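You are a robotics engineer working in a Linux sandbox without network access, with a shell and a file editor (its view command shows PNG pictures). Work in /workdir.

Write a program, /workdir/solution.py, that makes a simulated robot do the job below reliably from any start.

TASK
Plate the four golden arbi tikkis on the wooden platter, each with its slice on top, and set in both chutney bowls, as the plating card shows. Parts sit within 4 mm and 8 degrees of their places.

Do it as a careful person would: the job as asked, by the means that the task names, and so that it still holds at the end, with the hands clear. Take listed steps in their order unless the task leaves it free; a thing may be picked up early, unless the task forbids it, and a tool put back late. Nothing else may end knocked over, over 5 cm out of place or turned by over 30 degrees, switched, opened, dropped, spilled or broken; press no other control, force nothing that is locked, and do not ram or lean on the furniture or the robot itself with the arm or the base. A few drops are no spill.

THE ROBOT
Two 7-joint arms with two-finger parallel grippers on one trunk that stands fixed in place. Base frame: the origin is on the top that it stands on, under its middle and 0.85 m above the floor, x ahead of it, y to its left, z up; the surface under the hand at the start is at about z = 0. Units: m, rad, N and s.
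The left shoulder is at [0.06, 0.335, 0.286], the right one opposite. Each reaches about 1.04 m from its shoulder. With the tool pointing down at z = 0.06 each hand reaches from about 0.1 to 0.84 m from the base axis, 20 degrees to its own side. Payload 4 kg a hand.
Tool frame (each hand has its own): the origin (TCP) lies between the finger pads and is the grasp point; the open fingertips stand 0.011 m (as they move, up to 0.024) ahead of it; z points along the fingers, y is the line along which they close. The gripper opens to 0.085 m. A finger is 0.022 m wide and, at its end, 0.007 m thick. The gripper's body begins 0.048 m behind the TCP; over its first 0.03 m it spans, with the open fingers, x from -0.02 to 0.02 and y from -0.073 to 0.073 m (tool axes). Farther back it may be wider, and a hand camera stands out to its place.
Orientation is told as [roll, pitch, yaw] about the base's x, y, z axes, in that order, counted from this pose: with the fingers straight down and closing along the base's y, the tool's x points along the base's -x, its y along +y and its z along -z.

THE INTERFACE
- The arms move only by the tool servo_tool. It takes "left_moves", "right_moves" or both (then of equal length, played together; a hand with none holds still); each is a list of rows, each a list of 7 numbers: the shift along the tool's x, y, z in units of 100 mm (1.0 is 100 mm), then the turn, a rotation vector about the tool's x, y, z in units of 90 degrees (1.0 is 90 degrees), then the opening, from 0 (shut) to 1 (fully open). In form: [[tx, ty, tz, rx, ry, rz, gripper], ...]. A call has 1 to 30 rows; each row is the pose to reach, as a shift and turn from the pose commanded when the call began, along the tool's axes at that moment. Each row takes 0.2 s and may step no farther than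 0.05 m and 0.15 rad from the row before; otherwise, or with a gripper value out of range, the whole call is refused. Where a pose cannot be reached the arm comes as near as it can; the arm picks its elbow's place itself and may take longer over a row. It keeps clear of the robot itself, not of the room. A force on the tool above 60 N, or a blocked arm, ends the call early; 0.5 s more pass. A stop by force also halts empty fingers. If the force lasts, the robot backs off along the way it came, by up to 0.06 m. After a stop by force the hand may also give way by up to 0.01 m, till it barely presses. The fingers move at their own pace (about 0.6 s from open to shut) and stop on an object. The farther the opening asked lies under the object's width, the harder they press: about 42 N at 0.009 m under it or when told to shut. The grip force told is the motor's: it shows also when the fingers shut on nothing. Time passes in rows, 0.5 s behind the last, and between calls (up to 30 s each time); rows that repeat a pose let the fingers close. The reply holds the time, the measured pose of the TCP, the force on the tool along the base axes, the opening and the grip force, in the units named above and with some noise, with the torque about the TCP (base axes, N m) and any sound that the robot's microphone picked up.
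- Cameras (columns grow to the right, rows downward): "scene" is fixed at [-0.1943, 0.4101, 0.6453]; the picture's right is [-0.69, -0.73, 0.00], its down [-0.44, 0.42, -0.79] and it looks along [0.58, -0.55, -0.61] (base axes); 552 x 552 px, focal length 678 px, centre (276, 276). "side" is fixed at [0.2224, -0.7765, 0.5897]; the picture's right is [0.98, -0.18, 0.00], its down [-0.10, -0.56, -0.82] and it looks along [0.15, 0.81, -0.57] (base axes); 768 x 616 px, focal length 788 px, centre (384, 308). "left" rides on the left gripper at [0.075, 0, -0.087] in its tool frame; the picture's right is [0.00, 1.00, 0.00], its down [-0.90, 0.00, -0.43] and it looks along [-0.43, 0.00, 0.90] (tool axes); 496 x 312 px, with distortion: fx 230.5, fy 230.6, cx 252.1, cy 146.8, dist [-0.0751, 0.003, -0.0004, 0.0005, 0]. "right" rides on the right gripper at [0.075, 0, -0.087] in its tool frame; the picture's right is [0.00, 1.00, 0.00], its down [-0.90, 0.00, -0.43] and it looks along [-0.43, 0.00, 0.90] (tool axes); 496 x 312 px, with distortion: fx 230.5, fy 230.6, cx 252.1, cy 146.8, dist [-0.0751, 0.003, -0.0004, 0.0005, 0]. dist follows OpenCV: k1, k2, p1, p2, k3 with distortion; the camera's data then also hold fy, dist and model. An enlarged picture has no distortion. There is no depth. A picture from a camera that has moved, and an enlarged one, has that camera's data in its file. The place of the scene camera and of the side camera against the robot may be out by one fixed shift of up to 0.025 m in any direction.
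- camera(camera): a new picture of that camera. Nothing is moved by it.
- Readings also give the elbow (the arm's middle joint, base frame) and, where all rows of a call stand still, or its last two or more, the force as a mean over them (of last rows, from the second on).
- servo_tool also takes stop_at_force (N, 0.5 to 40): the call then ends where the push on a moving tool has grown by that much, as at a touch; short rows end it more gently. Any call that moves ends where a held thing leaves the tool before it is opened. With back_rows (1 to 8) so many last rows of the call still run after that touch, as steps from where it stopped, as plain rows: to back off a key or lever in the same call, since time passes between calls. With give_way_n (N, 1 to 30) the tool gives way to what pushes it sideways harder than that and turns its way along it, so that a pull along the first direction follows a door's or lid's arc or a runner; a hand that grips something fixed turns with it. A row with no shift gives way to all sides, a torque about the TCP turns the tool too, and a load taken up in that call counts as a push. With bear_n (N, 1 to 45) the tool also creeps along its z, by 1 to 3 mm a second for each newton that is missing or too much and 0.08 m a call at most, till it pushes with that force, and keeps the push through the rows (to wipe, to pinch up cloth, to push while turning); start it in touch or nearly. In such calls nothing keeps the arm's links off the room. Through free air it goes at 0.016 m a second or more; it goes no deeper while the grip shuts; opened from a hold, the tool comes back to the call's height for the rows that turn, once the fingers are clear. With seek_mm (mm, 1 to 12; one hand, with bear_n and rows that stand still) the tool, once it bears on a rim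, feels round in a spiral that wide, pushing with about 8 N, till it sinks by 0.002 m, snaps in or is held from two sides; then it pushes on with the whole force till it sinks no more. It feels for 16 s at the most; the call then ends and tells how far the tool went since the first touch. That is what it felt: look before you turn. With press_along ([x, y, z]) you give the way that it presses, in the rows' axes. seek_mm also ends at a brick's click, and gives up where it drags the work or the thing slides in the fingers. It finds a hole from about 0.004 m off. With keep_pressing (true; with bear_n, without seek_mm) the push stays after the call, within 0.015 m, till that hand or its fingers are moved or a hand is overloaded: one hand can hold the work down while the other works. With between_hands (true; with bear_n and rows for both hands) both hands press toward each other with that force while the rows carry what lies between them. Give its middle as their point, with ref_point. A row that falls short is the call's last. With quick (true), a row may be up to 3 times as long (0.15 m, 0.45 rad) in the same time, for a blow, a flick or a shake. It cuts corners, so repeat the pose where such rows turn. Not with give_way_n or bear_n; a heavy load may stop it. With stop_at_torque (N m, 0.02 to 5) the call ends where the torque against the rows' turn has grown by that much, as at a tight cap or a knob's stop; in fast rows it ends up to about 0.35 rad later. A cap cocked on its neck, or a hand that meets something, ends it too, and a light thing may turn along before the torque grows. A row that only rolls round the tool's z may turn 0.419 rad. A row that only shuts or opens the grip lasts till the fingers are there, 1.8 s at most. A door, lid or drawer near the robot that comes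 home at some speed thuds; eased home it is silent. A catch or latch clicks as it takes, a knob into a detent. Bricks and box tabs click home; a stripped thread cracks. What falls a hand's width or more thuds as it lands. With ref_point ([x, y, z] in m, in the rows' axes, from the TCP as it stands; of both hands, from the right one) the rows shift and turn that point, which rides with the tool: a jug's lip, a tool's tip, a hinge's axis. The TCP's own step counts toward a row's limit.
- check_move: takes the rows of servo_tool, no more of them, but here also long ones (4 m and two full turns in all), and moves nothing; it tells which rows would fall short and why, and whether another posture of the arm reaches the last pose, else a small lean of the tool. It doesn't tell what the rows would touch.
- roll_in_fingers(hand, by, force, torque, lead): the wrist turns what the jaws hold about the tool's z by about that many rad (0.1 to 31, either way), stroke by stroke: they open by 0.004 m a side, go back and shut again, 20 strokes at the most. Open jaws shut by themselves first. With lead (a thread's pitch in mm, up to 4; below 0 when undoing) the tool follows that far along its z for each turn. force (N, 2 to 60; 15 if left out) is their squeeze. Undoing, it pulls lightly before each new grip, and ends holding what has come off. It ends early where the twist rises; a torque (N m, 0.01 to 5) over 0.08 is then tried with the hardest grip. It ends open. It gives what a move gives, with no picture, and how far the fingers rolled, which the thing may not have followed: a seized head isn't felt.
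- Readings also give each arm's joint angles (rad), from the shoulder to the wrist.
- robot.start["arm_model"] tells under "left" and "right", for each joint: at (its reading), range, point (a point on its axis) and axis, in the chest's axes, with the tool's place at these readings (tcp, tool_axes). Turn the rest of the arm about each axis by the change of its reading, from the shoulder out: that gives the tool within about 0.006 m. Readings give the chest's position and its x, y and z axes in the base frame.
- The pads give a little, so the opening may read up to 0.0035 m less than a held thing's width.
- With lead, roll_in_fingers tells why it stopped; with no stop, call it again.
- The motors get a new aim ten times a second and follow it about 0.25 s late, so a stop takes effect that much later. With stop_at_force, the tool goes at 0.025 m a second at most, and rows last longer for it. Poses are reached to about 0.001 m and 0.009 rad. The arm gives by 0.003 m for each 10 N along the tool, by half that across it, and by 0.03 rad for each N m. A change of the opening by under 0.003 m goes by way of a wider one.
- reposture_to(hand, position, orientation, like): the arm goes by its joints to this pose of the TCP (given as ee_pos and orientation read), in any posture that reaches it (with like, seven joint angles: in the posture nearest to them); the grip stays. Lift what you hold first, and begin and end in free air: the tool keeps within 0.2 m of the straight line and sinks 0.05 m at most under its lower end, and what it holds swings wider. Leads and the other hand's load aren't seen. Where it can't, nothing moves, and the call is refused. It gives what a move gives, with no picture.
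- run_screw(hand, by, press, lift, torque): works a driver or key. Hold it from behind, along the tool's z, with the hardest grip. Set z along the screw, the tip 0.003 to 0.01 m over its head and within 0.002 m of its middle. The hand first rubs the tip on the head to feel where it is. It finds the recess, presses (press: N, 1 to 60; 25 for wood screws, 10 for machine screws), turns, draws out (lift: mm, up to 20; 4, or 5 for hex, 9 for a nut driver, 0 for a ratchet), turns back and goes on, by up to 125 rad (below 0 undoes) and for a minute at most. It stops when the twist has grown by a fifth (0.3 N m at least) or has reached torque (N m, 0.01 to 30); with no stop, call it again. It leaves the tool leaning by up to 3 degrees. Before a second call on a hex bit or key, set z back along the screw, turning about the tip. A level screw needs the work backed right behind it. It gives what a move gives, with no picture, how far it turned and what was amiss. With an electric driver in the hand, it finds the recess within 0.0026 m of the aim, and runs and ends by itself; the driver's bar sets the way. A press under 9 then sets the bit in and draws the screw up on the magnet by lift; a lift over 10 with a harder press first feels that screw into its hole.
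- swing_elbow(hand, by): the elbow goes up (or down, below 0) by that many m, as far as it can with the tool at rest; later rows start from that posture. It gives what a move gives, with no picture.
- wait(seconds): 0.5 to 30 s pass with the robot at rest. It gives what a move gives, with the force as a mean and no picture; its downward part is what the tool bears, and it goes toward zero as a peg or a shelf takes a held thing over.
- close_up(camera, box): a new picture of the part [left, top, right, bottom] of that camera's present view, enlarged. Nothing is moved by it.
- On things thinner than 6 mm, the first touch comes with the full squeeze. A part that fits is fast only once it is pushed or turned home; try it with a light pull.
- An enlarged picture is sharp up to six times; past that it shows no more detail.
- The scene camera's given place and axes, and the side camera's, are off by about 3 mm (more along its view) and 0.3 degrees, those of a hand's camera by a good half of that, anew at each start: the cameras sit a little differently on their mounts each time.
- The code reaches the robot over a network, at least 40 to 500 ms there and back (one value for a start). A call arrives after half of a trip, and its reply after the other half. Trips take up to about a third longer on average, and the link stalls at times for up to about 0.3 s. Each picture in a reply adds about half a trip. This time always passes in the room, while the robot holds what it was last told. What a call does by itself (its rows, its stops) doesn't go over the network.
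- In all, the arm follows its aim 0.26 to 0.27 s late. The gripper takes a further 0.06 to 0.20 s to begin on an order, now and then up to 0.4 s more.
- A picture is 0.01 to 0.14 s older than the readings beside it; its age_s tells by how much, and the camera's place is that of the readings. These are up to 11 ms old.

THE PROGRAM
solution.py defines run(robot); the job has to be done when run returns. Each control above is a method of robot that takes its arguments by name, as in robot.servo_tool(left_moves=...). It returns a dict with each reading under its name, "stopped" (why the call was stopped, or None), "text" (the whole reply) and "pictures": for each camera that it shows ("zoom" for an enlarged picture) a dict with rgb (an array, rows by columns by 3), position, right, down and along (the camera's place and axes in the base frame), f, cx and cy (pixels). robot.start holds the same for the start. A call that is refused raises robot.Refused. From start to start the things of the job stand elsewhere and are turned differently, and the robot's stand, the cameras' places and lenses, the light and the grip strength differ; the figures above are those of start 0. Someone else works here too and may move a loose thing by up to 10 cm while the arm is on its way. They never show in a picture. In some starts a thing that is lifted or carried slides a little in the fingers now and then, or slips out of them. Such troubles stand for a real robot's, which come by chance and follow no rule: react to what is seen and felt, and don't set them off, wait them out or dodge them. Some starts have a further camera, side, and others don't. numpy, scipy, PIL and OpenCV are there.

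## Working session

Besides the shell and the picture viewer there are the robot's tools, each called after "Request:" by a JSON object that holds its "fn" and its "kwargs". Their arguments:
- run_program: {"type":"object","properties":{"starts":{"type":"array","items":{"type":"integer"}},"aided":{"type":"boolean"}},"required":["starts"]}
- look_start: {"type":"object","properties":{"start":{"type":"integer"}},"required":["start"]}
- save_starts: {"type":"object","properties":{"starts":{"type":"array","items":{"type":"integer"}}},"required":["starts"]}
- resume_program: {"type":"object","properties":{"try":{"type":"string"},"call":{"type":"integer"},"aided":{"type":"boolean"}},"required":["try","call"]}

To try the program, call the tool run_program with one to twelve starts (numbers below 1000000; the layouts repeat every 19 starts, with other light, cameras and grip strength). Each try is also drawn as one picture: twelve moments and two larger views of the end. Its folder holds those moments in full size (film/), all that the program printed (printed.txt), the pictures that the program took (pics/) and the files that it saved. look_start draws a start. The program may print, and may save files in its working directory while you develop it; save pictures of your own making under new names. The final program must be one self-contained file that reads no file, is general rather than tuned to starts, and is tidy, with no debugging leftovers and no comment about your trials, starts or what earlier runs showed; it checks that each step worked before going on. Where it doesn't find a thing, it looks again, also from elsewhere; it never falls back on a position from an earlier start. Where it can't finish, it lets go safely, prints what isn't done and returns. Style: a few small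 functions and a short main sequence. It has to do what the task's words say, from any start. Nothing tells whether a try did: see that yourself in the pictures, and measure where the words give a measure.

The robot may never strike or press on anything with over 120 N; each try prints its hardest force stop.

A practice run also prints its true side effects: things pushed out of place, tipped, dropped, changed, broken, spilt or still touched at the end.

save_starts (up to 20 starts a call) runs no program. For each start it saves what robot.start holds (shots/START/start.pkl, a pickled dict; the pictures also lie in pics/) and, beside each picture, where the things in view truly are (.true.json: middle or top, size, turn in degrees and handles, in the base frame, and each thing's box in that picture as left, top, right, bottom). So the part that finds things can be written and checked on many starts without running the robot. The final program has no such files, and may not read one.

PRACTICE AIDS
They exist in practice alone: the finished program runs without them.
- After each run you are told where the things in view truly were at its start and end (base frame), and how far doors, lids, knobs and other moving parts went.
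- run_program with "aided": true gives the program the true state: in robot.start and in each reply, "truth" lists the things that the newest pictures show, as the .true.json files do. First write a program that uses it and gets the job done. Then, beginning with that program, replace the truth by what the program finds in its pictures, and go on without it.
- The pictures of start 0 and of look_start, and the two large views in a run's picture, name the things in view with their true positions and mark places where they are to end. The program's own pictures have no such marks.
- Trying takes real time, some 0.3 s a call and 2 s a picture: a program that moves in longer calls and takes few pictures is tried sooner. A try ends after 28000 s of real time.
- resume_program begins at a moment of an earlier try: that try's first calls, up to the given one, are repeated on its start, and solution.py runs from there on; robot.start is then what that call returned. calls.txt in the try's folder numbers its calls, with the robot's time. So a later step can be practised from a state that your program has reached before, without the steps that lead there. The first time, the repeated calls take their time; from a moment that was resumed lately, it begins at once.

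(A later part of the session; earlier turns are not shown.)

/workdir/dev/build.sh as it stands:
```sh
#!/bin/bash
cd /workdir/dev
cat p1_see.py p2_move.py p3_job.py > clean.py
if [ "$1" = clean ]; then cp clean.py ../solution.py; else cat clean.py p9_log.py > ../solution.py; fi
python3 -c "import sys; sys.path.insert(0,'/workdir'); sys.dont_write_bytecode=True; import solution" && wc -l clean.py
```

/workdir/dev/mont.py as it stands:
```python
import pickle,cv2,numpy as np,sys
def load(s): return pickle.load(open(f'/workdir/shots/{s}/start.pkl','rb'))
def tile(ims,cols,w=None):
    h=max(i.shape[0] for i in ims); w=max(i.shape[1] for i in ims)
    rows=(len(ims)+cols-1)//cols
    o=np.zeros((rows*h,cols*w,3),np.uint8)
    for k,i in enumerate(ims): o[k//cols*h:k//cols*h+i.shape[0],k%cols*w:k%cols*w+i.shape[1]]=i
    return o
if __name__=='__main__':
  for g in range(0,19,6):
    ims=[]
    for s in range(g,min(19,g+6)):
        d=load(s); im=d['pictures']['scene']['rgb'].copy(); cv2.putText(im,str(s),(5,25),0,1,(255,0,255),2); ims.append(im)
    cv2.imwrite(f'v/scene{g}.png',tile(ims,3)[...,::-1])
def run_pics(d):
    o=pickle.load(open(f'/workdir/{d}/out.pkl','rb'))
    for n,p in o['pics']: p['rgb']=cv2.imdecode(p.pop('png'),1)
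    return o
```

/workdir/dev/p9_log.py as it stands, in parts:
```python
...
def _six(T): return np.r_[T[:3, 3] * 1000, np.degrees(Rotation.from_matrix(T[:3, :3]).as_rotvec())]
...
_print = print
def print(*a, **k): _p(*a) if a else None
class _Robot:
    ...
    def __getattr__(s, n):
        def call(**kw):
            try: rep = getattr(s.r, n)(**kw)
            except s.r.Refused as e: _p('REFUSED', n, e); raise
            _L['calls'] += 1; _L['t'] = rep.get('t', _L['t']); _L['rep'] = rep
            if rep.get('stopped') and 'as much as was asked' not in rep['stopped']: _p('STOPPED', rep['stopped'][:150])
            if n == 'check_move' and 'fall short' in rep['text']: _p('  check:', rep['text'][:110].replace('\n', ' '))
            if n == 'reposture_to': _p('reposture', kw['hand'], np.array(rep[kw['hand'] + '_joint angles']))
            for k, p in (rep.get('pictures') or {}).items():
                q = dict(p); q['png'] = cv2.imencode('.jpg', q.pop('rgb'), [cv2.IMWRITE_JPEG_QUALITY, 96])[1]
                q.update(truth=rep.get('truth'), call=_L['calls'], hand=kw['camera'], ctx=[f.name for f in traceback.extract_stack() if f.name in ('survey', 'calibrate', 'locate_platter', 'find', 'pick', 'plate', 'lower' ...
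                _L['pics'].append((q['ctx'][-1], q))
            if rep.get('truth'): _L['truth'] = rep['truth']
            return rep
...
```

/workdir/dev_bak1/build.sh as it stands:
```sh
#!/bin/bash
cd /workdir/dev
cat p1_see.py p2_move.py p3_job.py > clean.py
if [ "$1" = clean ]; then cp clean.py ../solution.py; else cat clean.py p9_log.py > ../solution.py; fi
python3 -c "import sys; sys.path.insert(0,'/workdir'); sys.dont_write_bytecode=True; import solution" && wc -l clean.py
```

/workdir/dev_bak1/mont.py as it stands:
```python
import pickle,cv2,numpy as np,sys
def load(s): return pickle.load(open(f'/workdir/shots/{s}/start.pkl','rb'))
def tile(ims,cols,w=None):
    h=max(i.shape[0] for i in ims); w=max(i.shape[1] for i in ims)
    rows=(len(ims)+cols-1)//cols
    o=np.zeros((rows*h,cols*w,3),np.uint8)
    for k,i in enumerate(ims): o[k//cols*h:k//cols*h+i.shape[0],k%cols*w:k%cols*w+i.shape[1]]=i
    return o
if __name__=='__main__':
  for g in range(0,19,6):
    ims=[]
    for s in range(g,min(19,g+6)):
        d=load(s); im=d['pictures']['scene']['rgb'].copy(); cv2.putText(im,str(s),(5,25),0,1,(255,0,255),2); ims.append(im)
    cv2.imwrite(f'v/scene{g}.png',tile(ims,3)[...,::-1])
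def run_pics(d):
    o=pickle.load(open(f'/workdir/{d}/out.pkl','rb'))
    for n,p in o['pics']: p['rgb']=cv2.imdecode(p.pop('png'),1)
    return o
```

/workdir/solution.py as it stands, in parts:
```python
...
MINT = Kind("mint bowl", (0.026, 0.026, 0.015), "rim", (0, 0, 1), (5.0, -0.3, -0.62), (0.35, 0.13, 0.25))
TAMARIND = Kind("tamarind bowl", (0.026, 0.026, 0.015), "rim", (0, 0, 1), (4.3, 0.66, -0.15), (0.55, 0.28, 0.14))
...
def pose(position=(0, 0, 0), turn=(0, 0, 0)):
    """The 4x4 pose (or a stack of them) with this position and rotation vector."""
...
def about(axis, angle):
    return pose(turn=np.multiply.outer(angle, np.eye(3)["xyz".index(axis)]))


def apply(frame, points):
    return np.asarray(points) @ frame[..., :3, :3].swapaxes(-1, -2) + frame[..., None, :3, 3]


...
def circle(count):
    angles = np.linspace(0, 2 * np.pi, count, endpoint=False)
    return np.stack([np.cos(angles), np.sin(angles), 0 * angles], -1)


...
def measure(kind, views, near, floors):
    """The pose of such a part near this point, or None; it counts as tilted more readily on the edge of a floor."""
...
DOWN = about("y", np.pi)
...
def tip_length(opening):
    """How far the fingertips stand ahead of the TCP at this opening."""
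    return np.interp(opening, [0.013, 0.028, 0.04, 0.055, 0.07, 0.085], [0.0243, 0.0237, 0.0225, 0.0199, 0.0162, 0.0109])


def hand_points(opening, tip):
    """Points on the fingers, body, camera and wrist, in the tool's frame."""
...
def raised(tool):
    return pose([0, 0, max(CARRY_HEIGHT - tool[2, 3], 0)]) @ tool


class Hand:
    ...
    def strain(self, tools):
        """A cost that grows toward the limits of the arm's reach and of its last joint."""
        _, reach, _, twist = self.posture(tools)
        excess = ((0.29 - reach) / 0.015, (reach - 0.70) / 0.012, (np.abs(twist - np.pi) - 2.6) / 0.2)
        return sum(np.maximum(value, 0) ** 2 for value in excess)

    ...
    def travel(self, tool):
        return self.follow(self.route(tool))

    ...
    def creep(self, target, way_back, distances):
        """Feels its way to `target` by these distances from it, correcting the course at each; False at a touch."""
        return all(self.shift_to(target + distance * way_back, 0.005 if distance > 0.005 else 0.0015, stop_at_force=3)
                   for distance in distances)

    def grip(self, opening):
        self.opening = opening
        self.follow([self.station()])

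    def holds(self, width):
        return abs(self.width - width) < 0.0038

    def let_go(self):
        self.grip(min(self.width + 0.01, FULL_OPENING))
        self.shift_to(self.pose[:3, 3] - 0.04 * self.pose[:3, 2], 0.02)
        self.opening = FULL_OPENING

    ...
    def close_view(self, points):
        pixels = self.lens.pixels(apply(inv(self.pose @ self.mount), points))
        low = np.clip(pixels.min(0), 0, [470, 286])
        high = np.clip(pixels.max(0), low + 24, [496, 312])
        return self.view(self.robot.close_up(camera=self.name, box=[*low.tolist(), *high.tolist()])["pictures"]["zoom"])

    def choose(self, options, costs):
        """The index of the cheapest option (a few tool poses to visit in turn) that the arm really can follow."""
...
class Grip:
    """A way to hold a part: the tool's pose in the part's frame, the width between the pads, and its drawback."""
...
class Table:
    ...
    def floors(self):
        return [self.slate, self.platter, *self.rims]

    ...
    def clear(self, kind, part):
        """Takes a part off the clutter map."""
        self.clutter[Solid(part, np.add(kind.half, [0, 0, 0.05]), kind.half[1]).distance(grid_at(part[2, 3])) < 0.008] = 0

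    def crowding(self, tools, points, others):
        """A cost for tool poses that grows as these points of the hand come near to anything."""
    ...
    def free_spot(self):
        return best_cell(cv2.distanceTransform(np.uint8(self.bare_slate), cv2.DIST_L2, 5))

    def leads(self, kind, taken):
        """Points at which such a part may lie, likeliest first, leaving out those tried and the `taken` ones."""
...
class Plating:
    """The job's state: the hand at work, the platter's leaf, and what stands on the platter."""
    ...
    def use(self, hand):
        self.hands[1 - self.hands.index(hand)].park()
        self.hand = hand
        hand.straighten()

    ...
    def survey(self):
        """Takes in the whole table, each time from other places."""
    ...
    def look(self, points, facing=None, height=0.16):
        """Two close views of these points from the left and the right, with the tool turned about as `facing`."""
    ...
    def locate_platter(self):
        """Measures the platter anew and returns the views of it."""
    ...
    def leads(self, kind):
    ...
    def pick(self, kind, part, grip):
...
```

```bash
cd /workdir/runs; head -12 018_start37/log.txt | cut -c1-230; grep -c check 018_*/log.txt; echo; head -24 018_start21/log.txt | cut -c1-170; echo; grep -e measure -e survey 018_start26/log.txt 018_start29/log.txt | grep -e tikki -e survey| cut -c11-170
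```

```text
[23s #8] SHORT survey left [399.5  30.1 260.6   2.    0.   -5. ] [ 400. -150.  260.    0.    0.   -0.] [ 3.1 -0.9  1.6  1.6  0.9  1.6  1.7]
[25s #10] SHORT survey left [400.3  29.2 261.4   2.   -2.   -5. ] [ 300. -150.  260.    0.    0.  440.] [ 3.1 -0.9  1.6  1.6  0.9  1.6  1.7]
[25s #12]   check: left hand would fall short: row 3, 4 (row 3: joint 1 at its end (1 is at the shoulder); short by 0.049 m and 0
[25s #14]   check: left hand would fall short: row 3, 4 (row 3: joint 1 at its end (1 is at the shoulder); short by 0.032 m and 0
[25s #16]   check: left hand would fall short: row 3, 4 (row 3: joint 1 at its end (1 is at the shoulder); short by 0.016 m and 0
[48s #28] mount [-0.   0.1  1.7  0.  -0.   0. ]
[48s #28] survey left leaf [236.5  85.7  28.    0.    0.   -0.1] slate [330.1  86.6] tray [418.7  35.7]
[59s #33] inspect 0 good;  
[73s #36] reposture left [ 0.5  0.1 -0.1  1.7  0.   1.3  1.6]
[79s #41] measure mint bowl [ 318. -108.   24.] [ 319.6 -103.8   24.9    0.     0.     0. ] | true mint chut err [-0.4  1.2 -0.1] yaw -90.0 tilt 0
[79s #42]   plan left grip [ 0.   0.  20.4  0.  -0.   0. ] cost 0.0 total 0.33 place 0.045 pick [75.  0. -0.] put [90.1  0.   0. ]
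[85s #44]   pick fit [-0.1 -0.3  0.3  0.   0.   0. ] 0.61
018_start21/log.txt:10
018_start23/log.txt:4
018_start26/log.txt:2
018_start29/log.txt:4
018_start33/log.txt:6
018_start37/log.txt:11

[15s #3] reposture left [ 0.5  0.1 -0.1  1.7  0.   1.3  1.6]
[37s #17]   check: left hand would fall short: row 4, 5, 6, 7, 8 (row 4: joint 6, 7 at its end (1 is at the shoulder); short by 0
[37s #18]   check: left hand would fall short: row 4, 5, 6, 7 (row 4: joint 6, 7 at its end (1 is at the shoulder); short by 0.00
[47s #24] mount [-0.6  1.  -2.  -0.1  0.  -0.1]
[47s #24] survey left leaf [186.4  83.7  28.    0.    0.   -0.1] slate [278.5  83.9] tray [368.4  33.8]
[62s #30] inspect 0 good;  
[67s #35] measure mint bowl [ 268. -112.   24.] [ 269.6 -105.7   24.     0.     0.     0. ] | true mint chut err [-0.4 -0.7 -1. ] yaw -90.0 tilt 0
[67s #36]   plan left grip [ 0.   0.  20.4  0.  -0.   0. ] cost 0.0 total 0.31 place 0.045 pick [ 0.  0. -0.] put [15.  0. -0.]
[73s #38]   pick fit [-0.2  0.2  0.1  0.   0.   0. ] 0.62
[81s #43]   creep free [-0.7  0.3 -0. ] F [ 0.4 -0.8  0.2]
[82s #44]   grip 41.0 -> 51.3 38.5
[85s #45] STOPPED stopped in row 8 (left hand): the held thing left the tool; the commanded pose is now the measured one
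[85s #45] SHORT plate left [260.1  36.3  99.6 154.   -4.6   3.3] [253.6 129.3 100.  261.4   1.6   5.6] [ 1.3  0.4  0.4  2.1 -0.3  0.6  2.3]
[85s #46]   plate fit [-0.1 -0.1 -0.2  0.   0.   0. ] 0.49
[85s #46] Setback: the mint bowl left the fingers.
[97s #56] survey left leaf [186.3  83.8  28.    0.    0.   -0. ] slate [278.6  84.3] tray [368.4  33.8]
[108s #61] inspect 0 good;  
[113s #66] measure mint bowl [266. -84.  24.] [268.  -79.2  24.5   0.    0.    0. ] | true mint chut err [ 0.  -0.2 -0.5] yaw -82.0 tilt 0
[113s #67]   plan left grip [ 0.   0.  20.4  0.  -0.   0. ] cost 0.0 total 0.37 place 0.045 pick [60.  0. -0.] put [75.  0. -0.]
[121s #69]   pick fit [-0.6  0.2  0.1  0.   0.  -0. ] 0.65
[129s #74]   creep free [0.  0.  0.3] F [-0.7 -0.6  0.4]
[131s #75]   grip 41.0 -> 51.7 39.2
[133s #77]   plate fit [-0.1 -0.3  0.2  0.   0.   0. ] 0.19
[135s #79]   in hand [ 0.2  0.5 -0.   0.   0.   0. ] 0.57 | true mint chut err [-1.4 -0.9 -1.1] yaw -68.0 tilt 1

6/log.txt:[38s #20] survey left leaf [180.  -82.6  28.    0.    0.    5.4] slate [330.7 -64.2] tray [ 419.9 -114.5]
6/log.txt:[160s #92] measure tikki [316. 108.  24.] [322.1 106.7  17.5   0.    0.    4.9] | true golden ti err [ 1.1  0.7 -0.5] yaw 5.0 tilt 0
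6/log.txt:[209s #123] measure tikki [348.  40.  24.] [347.1  42.6  17.1   0.    0.  174.6] | true golden ti err [ 1.1  0.6 -0.9] yaw 174.0 tilt 0
6/log.txt:[258s #154] measure tikki [330. -48.  24.] [333.9 -52.4  17.7   0.    0.  103.5] | true golden ti err [ 0.9  0.6 -0.3] yaw 104.0 tilt 0
6/log.txt:[310s #185] measure tikki [260.  38.  24.] None
6/log.txt:[319s #190] measure tikki [368. 318.  24.] None
6/log.txt:[329s #195] measure tikki [ 234. -186.   24.] None
6/log.txt:[338s #200] measure tikki [232.  36.  24.] None
6/log.txt:[352s #208] survey left leaf [179.9 -82.6  28.    0.    0.    5.4] slate [330.3 -63.7] tray [ 420.3 -114. ]
6/log.txt:[405s #233] measure tikki [ 426. -246.   24.] [ 420.4 -247.5   22.5    0.     0.    -7.5] | true golden ti err [ 0.4 -0.5  0.5] yaw -8.0 tilt 0
9/log.txt:[33s #20] survey left leaf [236.9 -64.9  28.    0.    0.   -0.3] slate [329.1 -65.1] tray [ 418.9 -115.2]
9/log.txt:[227s #132] measure tikki [346. 132.  24.] [345.1 133.2  17.8   0.    0.  167.1] | true golden ti err [ 0.1  0.2 -0.2] yaw -13.0 tilt 0
9/log.txt:[270s #163] measure tikki [412.  18.  24.] [419.8  17.1  21.1   0.    0.   -6.8] | true golden ti err [-0.2  0.1 -0.9] yaw -6.0 tilt 0
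9/log.txt:[312s #194] measure tikki [ 428. -178.   24.] [ 419.6 -180.9   21.    -0.    -0.  -176.5] | true golden ti err [-0.4  0.1 -1. ] yaw 3.0 tilt 0
9/log.txt:[358s #225] measure tikki [346. 316.  24.] None
9/log.txt:[367s #230] measure tikki [ 280. -178.   24.] None
9/log.txt:[382s #237] measure tikki [ 426. -242.   24.] [ 419.6 -247.9   22.2    0.     0.   172.3] | true golden ti err [-0.4 -0.9  0.2] yaw -8.0 tilt 0
```

```bash
cd /workdir/runs; grep -h 'in hand' 018_*/log.txt 017_*/log.txt | python3 -c "
import sys,re
import numpy as np
for l in sys.stdin:
    v=[float(x) for x in re.search(r'hand \[(.*?)\]',l).group(1).split()]; e=[float(x) for x in re.search(r'err \[(.*?)\]',l).group(1).split()]; t=float(l.split()[-1])
    if np.hypot(v[0],v[1])>2 or abs(v[5])>4 or abs(e[2])>1.7 or t>3: print(l[:150].strip())
"; grep -h 'creep touch' 018_*/log.txt 017_*/log.txt | python3 -c "
import sys,re
import numpy as np
V=np.array([[float(x) for x in re.search(r'touch \[(.*?)\]',l).group(1).split()] for l in sys.stdin]); print(len(V),V.mean(0),V.std(0),np.abs(V).max(0))"; grep -h '10 good' 018_start2[16]/log.txt
```

```text
[307s #195]   in hand [ 0.   1.  -0.  -0.   0.  -5.2] 0.75 | true golden ti err [ 0.6  0.6 -0.9] yaw -6.0 tilt 1
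[413s #258]   in hand [-1.3  0.8  0.  -0.  -0.  -0.7] 0.72 | true golden ti err [-0.8  0.7  2. ] yaw 0.0 tilt 0
[641s #408]   in hand [ 0.3 -0.9 -0.  -0.   0.  -0. ] 0.78 | true onion sli err [-0.7  0.6 -1.9] yaw 47.0 tilt 13
[173s #113]   in hand [ 0.2  0.8  0.  -0.  -0.  -0.3] 0.76 | true golden ti err [ 0.3  1.5 -1.9] yaw -1.0 tilt 1
[534s #353]   in hand [ 0.7  1.3 -0.   0.  -0.   0. ] 0.74 | true onion sli err [-0.1  2.2 -1.8] yaw -135.0 tilt 1
[578s #384]   in hand [-0.1  1.7 -0.   0.  -0.  -0. ] 0.73 | true onion sli err [ 1.4  2.  -2.8] yaw -135.0 tilt 2
[346s #203]   in hand [-0.6  1.6  0.   0.   0.  -2.1] 0.73 | true golden ti err [0.1 0.1 0.1] yaw 179.0 tilt 4
[414s #237]   in hand [-0.6  0.3  0.  -0.  -0.  -0.8] 0.68 | true golden ti err [0.1 0.4 0. ] yaw -180.0 tilt 7
[246s #155]   in hand [-0.6  0.6 -0.   0.   0.  -0.4] 0.66 | true golden ti err [-0.6  0.7  0.3] yaw 180.0 tilt 5
[533s #348]   in hand [ 1.8 -2.4 -0.  -0.   0.   0. ] 0.68 | true onion sli err [ 1.3 -1.3 -1.3] yaw 78.0 tilt 2
[614s #387]   in hand [ 0.2  2.   0.  -0.   0.  -0. ] 0.71 | true onion sli err [ 0.6  1.7 -1.3] yaw 128.0 tilt 0
97 [ 0.10721649 -0.00309278 -0.28762887] [0.51857207 0.49480885 1.00033579] [1.4 1.7 6. ]
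[650s #404] inspect 10 good; min[ 0.7 -0.6 -0.6  0.   0.   0. ]0.62 tam[-0.3 -1.1 -0.5  0.   0.   0. ]0.61 tik[ 1.3 -0.9 -0.2  0.   0.   1.8]0.73 tik[-0.1 -0.1 -0.   0.   0.  -1.6]0.74 tik[-0.4 -0.4  0.1  0.   0.  -1.8]0.76 tik[-0.2  0.7 -0.2  0.   0.  -0.9]0.76 cuc[ 1.3 -1.8 -0.6  0.   0.   0. ]0.79 cuc[-0.1 -0.1 -0.5  0.   0.   0. ]0.78 oni[-0.2  1.1 -0.8  0.   0.   0. ]0.79 oni[-0.   1.2 -0.6  0.   0.   0. ]0.78 
[679s #388] inspect 10 good; min[-0.  -0.7 -0.3  0.   0.  -0. ]0.64 tam[-0.3 -1.5 -0.4  0.   0.  -0. ]0.62 tik[ 1.7  1.1 -0.   0.   0.   1.6]0.72 tik[-1.4 -0.5  0.2  0.   0.  -1.5]0.74 tik[-1.  -0.6 -0.1  0.   0.  -1.3]0.75 tik[ 0.1 -0.1 -0.3  0.   0.  -0.9]0.73 cuc[ 1.   1.4 -0.3  0.   0.  -0. ]0.79 cuc[-1.1 -1.9 -0.6  0.   0.  -0. ]0.79 oni[-1.4  0.7 -0.9  0.   0.  -0. ]0.78 oni[-1.4 -0.6 -1.1  0.   0.  -0. ]0.76 
```

```bash
cd /workdir/dev; cp -r /workdir/dev /workdir/dev_bak2; python3 -c "
from mont import *
for s in range(19):
    d=load(s); print(s,d['left_joint angles'][:3],d['right_joint angles'][:3],end=' | ')
"; cat > lay.py <<'E'

_run_job = _run
def _lay(robot):
    job = Plating(robot); job.use(job.hand); job.survey(); job.locate_platter(); hand = job.hand
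    rng = np.random.default_rng(int(abs(hand.mount_error[0, 3]) * 1e7)); kind = MINT if rng.random() < 0.5 else TAMARIND
    point = next(job.leads(kind)); part = measure(kind, job.look(point + 0.05 * circle(8)), point, job.table.floors()); job.table.clear(kind, part)
    def side(lean): return Grip(pose([0, 0, 0.012], [0, lean, 0]) @ pose([0, 0, tip_length(0.052) - 0.011]) @ DOWN, 0.052, 0)
    spins = about("z", np.arange(24) * np.pi / 12); pts = hand_points(0.064, 0.02)
    g = side(0.8); starts = part @ spins; ends = pose([*job.table.free_spot(), 0.0335]) @ spins @ about("y", -1.41)
    opt = np.stack(np.broadcast_arrays((starts @ g.tool)[:, None], (ends @ g.tool)[None]), 2)
    c = job.table.crowding(starts @ g.tool, pts, [])[:, None] + job.table.crowding(ends @ g.tool, pts, [])
    i, j = np.unravel_index(hand.choose(opt.reshape(-1, 2, 4, 4), c.ravel()), c.shape)
    job.pick(kind, starts[i], g); end = ends[j]
    def down(end, g):
        tool = end @ g.tool; hand.travel(raised(tool)); hand.creep(tool[:3, 3], np.array([0, 0, 1]), (0.02, 0.007, -0.012)); got = hand.pose @ inv(g.tool); hand.let_go(); return got
    end = down(end, g); g = side(1.41); S = job.table.slate.frame[:3, 3]; L = job.leaf; T = job.table.tray.frame[:3, 3]
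    spots_ = [apply(L, [[0, 0.05, 0.0235]])[0], apply(L, [[0.068, 0, 0.0235]])[0], S + [-0.19, -0.1, 0.0185], [*T[:2] + [0, -0.035], 0.0375], S + [0.035, -0.02, 0.0285], S + [-0.03, -0.275, 0.0185], [*part[:2, 3] + [0.01, 0.01], part[2, 3] + 0.0085], apply(L, [[0.03, -0.06, 0.0235]])[0], S + [0.0, -0.19, 0.0285]]
    for n, nxt in enumerate(spots_ + [None]):
        _L['lay'] = end; job.surveys = 0; job.survey()
        p = end[:3, 3] + [*rng.normal(0, 0.007, 2), 0]
        job.look(p + 0.05 * circle(8))
        t = [t for t in _L['truth'] if kind.name[:4] in t['name']]
        _print('lay', n, _six(end)[:3], t and (t[0]['centre'], t[0]['tilt']))
        if nxt is None: break
        if t: end = pose(t[0]['centre'] - end[:3, 3]) @ end
        hand.opening = 0.075; tool = end @ g.tool
        try:
            if hand.strain(tool) > 1: end = end @ about("z", np.pi); g = side(-g_lean(g)); tool = end @ about("z", 0) @ g.tool
            hand.travel(tool @ pose([0, 0, -0.07])); hand.close_view(end[:3, 3] + 0.04 * circle(8))
            hand.creep(tool[:3, 3], -tool[:3, 2], (0.03, 0.01, 0)); hand.grip(0.041)
            if not hand.holds(0.052): _print('lost'); break
            lean = g_lean(g); ends = pose(nxt) @ spins @ about("y", -lean)
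            k = hand.choose((ends @ g.tool)[:, None], job.table.crowding(ends @ g.tool, pts, []) + rng.random(24) * 2)
            end = down(ends[k], g)
        except Trouble as e: _print(e); break
def g_lean(g): return np.arctan2(-g.tool[0, 2], -g.tool[2, 2])
_run = _lay
E
sed -i "s/q.update(truth=rep.get('truth'),/q.update(lay=_L.get('lay'), truth=rep.get('truth'),/; s/'lower', 'inspect')\])/'lower', 'inspect', '_lay', 'look')])/; s/_L\['pics'\].append((q\['ctx'\]\[-1\], q))/_L['pics'].append(([c for c in q['ctx'] if c != 'look'][-1], q))/" p9_log.py; ./build.sh; cat lay.py >> ../solution.py
```

```text
0 [0.087, 0.37, -0.565] [-0.478, 0.471, -0.944] | 1 [0.342, 0.463, -0.391] [2.063, -0.531, 1.26] | 2 [-0.689, 0.476, -1.157] [0.665, 0.326, -0.119] | 3 [0.396, 0.475, -0.347] [-0.899, 0.686, -1.616] | 4 [0.436, 0.222, -0.314] [-0.894, 0.752, -1.621] | 5 [-0.052, 0.344, -0.686] [-0.164, 0.351, -0.796] | 6 [-0.035, 0.354, -0.668] [-0.705, 0.555, -1.368] | 7 [-0.295, 0.405, -1.065] [-0.59, 0.358, -1.281] | 8 [0.021, 0.401, -0.674] [-0.457, 0.496, -1.054] | 9 [0.131, 0.377, -0.545] [0.34, 0.496, 0.888] | 10 [0.293, 0.164, -0.403] [-0.59, 0.52, -1.26] | 11 [-0.827, 0.674, -1.574] [0.134, 0.386, -0.564] | 12 [0.382, 0.398, -0.3] [1.911, -0.567, 1.114] | 13 [-0.002, 0.216, -0.452] [0.389, 0.213, -0.351] | 14 [-0.487, 0.457, -1.07] [0.002, 0.37, -0.674] | 15 [-0.11, 0.19, -0.532] [-0.372, 0.323, -1.035] | 16 [-0.241, 0.503, -0.794] [-0.262, 0.346, -0.93] | 17 [2.272, -0.778, 1.319] [-0.03, 0.344, -0.675] | 18 [0.508, 0.433, 1.161] [0.564, 0.255, -0.202] | 815 clean.py
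```

Request:
{"fn": "run_program", "kwargs": {"starts": [3,12,13], "aided": true}}

```text
start 3: the program ran to its end; ended at 398 s after 203 calls; force stops 0; side effects: mint bowl is still touched; picture: runs/019_start3/film.png
truly, at the start (base frame, m): wooden platter middle [0.27, -0.115, 0.019], turned -90.0 degrees; golden tikki middle [0.42, -0.033, 0.022], turned -6.0 degrees; golden tikki middle [0.42, -0.099, 0.022], turned 7.0 degrees; golden tikki middle [0.42, -0.231, 0.022], turned 3.0 degrees; golden tikki middle [0.42, -0.297, 0.022], turned -8.0 degrees; cucumber slice middle [0.206, 0.052, 0.016], turned 101.0 degrees; onion slice middle [0.362, 0.043, 0.016], turned -100.0 degrees; cucumber slice middle [0.335, 0.1, 0.016], turned 78.0 degrees; onion slice middle [0.447, 0.109, 0.016], turned 28.0 degrees; mint chutney bowl middle [0.32, -0.305, 0.025], turned -90.0 degrees; tamarind chutney bowl middle [0.242, -0.316, 0.025], turned 76.0 degrees; plating card middle [0.583, -0.115, 0.133], turned -90.0 degrees; curled dried red chilli middle [0.443, -0.414, 0.007], turned -90.0 degrees; small black clay pot middle [0.51, -0.473, 0.042], turned -122.0 degrees; coriander powder cup middle [0.357, 0.196, 0.018], turned -90.0 degrees; burnt tikki middle [0.42, -0.165, 0.022], turned -2.0 degrees
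truly, at the end (base frame, m): wooden platter middle [0.27, -0.115, 0.019], turned -90.0 degrees; golden tikki middle [0.42, -0.033, 0.022], turned -6.0 degrees; golden tikki middle [0.42, -0.099, 0.022], turned 7.0 degrees; golden tikki middle [0.408, -0.228, 0.022], turned 7.0 degrees; golden tikki middle [0.42, -0.297, 0.022], turned -8.0 degrees; cucumber slice middle [0.206, 0.052, 0.016], turned 101.0 degrees; onion slice middle [0.362, 0.043, 0.016], turned -100.0 degrees; cucumber slice middle [0.335, 0.1, 0.016], turned 78.0 degrees; onion slice middle [0.447, 0.109, 0.016], turned 28.0 degrees; mint chutney bowl middle [0.356, -0.137, 0.034], turned 36.0 degrees; tamarind chutney bowl middle [0.242, -0.316, 0.025], turned 76.0 degrees; burnt tikki middle [0.42, -0.145, 0.022], turned -3.0 degrees; slate board middle [0.33, -0.115, 0.005], turned -90.0 degrees; draining tray middle [0.42, -0.165, 0.014], turned -90.0 degrees; plating card middle [0.583, -0.115, 0.133], turned -90.0 degrees; small black clay pot middle [0.51, -0.473, 0.042], turned -122.0 degrees
lay 0 [272.   66.1  34.7] ([0.271, 0.071, 0.033], 80)
lay 1 [236.7 -66.2  50.5] ([0.237, -0.065, 0.051], 80)
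lay 2 [ 304.1 -115.3   50.5] ([0.304, -0.114, 0.051], 80)
lay 3 [ 139.2 -215.3   23.1] ([0.139, -0.214, 0.023], 80)
lay 4 [ 419.1 -200.7   51.3] ([0.418, -0.194, 0.029], 0)
lay 5 [ 364.1 -135.7   49.9] ([0.357, -0.139, 0.034], 38)
the left hand has no way there
[398s #203] real 516 cpu 46
TRUE min 86.6/t38 tam 168.4 tik 183.9/y-6 tik 184.3/y7 tik 189.4/y7 tik 173.6/y7 cuc 90.7 cuc 201.7 oni 182.6 oni 278.5

start 12: the program ran to its end; ended at 424 s after 236 calls; force stops 0; side effects: mint bowl is still touched; picture: runs/019_start12/film.png
truly, at the start (base frame, m): wooden platter middle [0.27, -0.065, 0.019], turned -90.0 degrees; golden tikki middle [0.42, 0.017, 0.022], turned -6.0 degrees; golden tikki middle [0.42, -0.049, 0.022], turned 7.0 degrees; golden tikki middle [0.425, -0.23, 0.022], turned -80.0 degrees; golden tikki middle [0.23, -0.326, 0.008], turned 24.0 degrees; cucumber slice middle [0.212, 0.156, 0.016], turned -141.0 degrees; onion slice middle [0.216, 0.097, 0.016], turned -65.0 degrees; cucumber slice middle [0.301, 0.123, 0.016], turned 172.0 degrees; onion slice middle [0.404, 0.094, 0.016], turned 46.0 degrees; mint chutney bowl middle [0.32, -0.255, 0.025], turned -90.0 degrees; tamarind chutney bowl middle [0.23, -0.255, 0.025], turned -90.0 degrees; plating card middle [0.583, -0.065, 0.133], turned -90.0 degrees; long dried red chilli middle [0.339, -0.365, 0.005], turned -90.0 degrees; curled dried red chilli middle [0.443, -0.364, 0.007], turned -90.0 degrees; burnt tikki middle [0.42, -0.115, 0.022], turned -2.0 degrees; small black clay pot middle [0.51, -0.423, 0.042], turned -122.0 degrees
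truly, at the end (base frame, m): wooden platter middle [0.27, -0.065, 0.019], turned -90.0 degrees; golden tikki middle [0.42, 0.017, 0.022], turned -6.0 degrees; golden tikki middle [0.42, -0.049, 0.022], turned 7.0 degrees; golden tikki middle [0.425, -0.23, 0.022], turned -80.0 degrees; golden tikki middle [0.23, -0.326, 0.008], turned 24.0 degrees; cucumber slice middle [0.212, 0.156, 0.016], turned -141.0 degrees; onion slice middle [0.216, 0.097, 0.016], turned -65.0 degrees; cucumber slice middle [0.301, 0.123, 0.016], turned 172.0 degrees; onion slice middle [0.404, 0.094, 0.016], turned 46.0 degrees; mint chutney bowl middle [0.293, -0.352, 0.015], turned 87.0 degrees; tamarind chutney bowl middle [0.23, -0.255, 0.025], turned -90.0 degrees; long dried red chilli middle [0.348, -0.372, 0.007], turned -97.0 degrees; curled dried red chilli middle [0.443, -0.364, 0.007], turned -90.0 degrees; small black clay pot middle [0.51, -0.423, 0.043], turned -122.0 degrees; smallest raw taro slice middle [0.536, -0.348, 0.004], turned -90.0 degrees; wooden tikki presser middle [0.28, -0.585, 0.058], turned -90.0 degrees
lay 0 [358.3 131.6  34.6] ([0.362, 0.133, 0.033], 81)
lay 1 [237.1 -15.5  51.2] ([0.234, -0.016, 0.051], 81)
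lay 2 [305.2 -64.9  51.2] ([0.305, -0.064, 0.051], 80)
lay 3 [ 140.1 -166.3   23.8] ([0.14, -0.166, 0.023], 80)
lay 4 [ 419.9 -150.9   37.4] ([0.42, -0.151, 0.037], 80)
lay 5 [364.9 -86.2  41.4] ([0.357, -0.091, 0.034], 37)
[394s #215] SHORT survey left [ 305.8 -328.9  197.4 4189.2   -4.7   -4.2] [300. 150. 260.   0.   0. 440.] [ 1.2  1.2  1.   0.  -1.
[396s #217] SHORT survey left [ 304.3 -326.7  207.9 4189.2   -8.8   -5.3] [400. 150. 260.   0.   0.  -0.] [ 1.2  1.2  1.   0.  -1.
[397s #219] SHORT survey left [ 303.8 -326.1  215.2 4190.2  -12.1   -6.9] [ 400. -150.  260.    0.    0.   -0.] [ 1.2  1.2  1.   0
[399s #221] SHORT survey left [ 303.3 -324.4  226.5 4189.3  -18.9   -8.7] [ 300. -150.  260.    0.    0.  440.] [ 1.2  1.2  1.   0
lay 6 [ 300.2 -340.8   24.1] ([0.291, -0.35, 0.015], 0)
the left hand has no way there
[424s #236] real 597 cpu 50
TRUE min 330.9 tam 163.4 tik 183.9/y-6 tik 184.3/y7 tik 189.4/y7 tik 174.9/y24 cuc 123.1 cuc 229.3 oni 138.2 oni 253.6

start 13: the program ran to its end; ended at 644 s after 310 calls; force stops 0; side effects: none; picture: runs/019_start13/film.png
truly, at the start (base frame, m): wooden platter middle [0.22, 0.035, 0.019], turned -90.0 degrees; golden tikki middle [0.37, 0.117, 0.022], turned -6.0 degrees; golden tikki middle [0.37, 0.051, 0.022], turned 7.0 degrees; golden tikki middle [0.367, -0.07, 0.022], turned -11.0 degrees; golden tikki middle [0.385, -0.142, 0.022], turned -41.0 degrees; cucumber slice middle [0.155, 0.232, 0.016], turned 158.0 degrees; onion slice middle [0.208, 0.194, 0.016], turned 158.0 degrees; cucumber slice middle [0.232, 0.259, 0.016], turned 104.0 degrees; onion slice middle [0.401, 0.26, 0.016], turned -126.0 degrees; mint chutney bowl middle [0.206, -0.239, 0.015], turned 157.0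 degrees; tamarind chutney bowl middle [0.272, -0.157, 0.025], turned -158.0 degrees; plating card middle [0.533, 0.035, 0.133], turned -90.0 degrees; burnt tikki middle [0.37, -0.015, 0.022], turned -2.0 degrees; draining tray middle [0.37, -0.015, 0.014], turned -90.0 degrees; coriander powder cup middle [0.307, 0.346, 0.018], turned -90.0 degrees; slate board middle [0.28, 0.035, 0.005], turned -90.0 degrees
truly, at the end (base frame, m): wooden platter middle [0.22, 0.035, 0.019], turned -90.0 degrees; golden tikki middle [0.37, 0.117, 0.022], turned -6.0 degrees; golden tikki middle [0.37, 0.051, 0.022], turned 7.0 degrees; golden tikki middle [0.367, -0.076, 0.022], turned -13.0 degrees; golden tikki middle [0.385, -0.142, 0.022], turned -41.0 degrees; cucumber slice middle [0.155, 0.232, 0.016], turned 158.0 degrees; onion slice middle [0.208, 0.194, 0.016], turned 158.0 degrees; cucumber slice middle [0.232, 0.259, 0.016], turned 104.0 degrees; onion slice middle [0.401, 0.26, 0.016], turned -126.0 degrees; mint chutney bowl middle [0.271, -0.157, 0.046], turned -65.0 degrees; tamarind chutney bowl middle [0.272, -0.157, 0.025], turned -158.0 degrees; long dried red chilli middle [0.294, -0.267, 0.007], turned -94.0 degrees; curled dried red chilli middle [0.393, -0.264, 0.007], turned -90.0 degrees; small black clay pot middle [0.46, -0.323, 0.043], turned -122.0 degrees; smallest raw taro slice middle [0.486, -0.249, 0.004], turned -90.0 degrees; narrow raw taro slice middle [0.497, -0.27, 0.004], turned -90.0 degrees
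lay 0 [317.5 212.9  34.8] ([0.319, 0.213, 0.033], 81)
lay 1 [186.9  85.2  51.2] ([0.186, 0.082, 0.051], 81)
lay 2 [254.2  35.1  50.8] ([0.253, 0.035, 0.051], 81)
lay 3 [ 89.8 -66.2  23.2] ([0.089, -0.065, 0.023], 80)
lay 4 [368.9 -50.6  53.1] ([0.379, -0.036, 0.037], 31)
lay 5 [314.   14.2  39.6] ([0.312, 0.009, 0.038], 20)
lay 6 [ 248.9 -240.1   23.8] ([0.243, -0.241, 0.015], 0)
lay 7 [ 215.7 -229.2   14.9] ([0.215, -0.229, 0.015], 0)
lay 8 [215.7 -25.8  47.4] ([0.215, -0.026, 0.043], 0)
lay 9 [ 280.8 -156.3   55.4] ([0.271, -0.157, 0.046], 0)
[644s #310] real 1010 cpu 64
TRUE min 237.8 tam 148.4 tik 183.9/y-6 tik 184.3/y7 tik 189.4/y7 tik 182.2/y-13 cuc 117.9 cuc 231.1 oni 135.4 oni 250.7
```

```bash
cd /workdir/dev; python3 - <<'E'
from mont import *
ims=[]
for r in ('019_start3','019_start12','019_start13'):
    o=run_pics('runs/'+r)
    for n,p in o['pics']:
        if n=='_lay' and p['lay'] is not None:
            t=[t for t in p['truth'] if t['name'][:4]=='mint']
            if t and t[0]['tilt']>15:
                im=cv2.resize(p['rgb'],(220,150)).copy(); cv2.putText(im,f"{r[9:]}:{p['call']}",(5,15),0,0.5,(255,0,255),1); ims.append(im)
cv2.imwrite('/workdir/v/s.png',tile(ims,9)[...,::-1]); print(len(ims))
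E
```

```text
51
```

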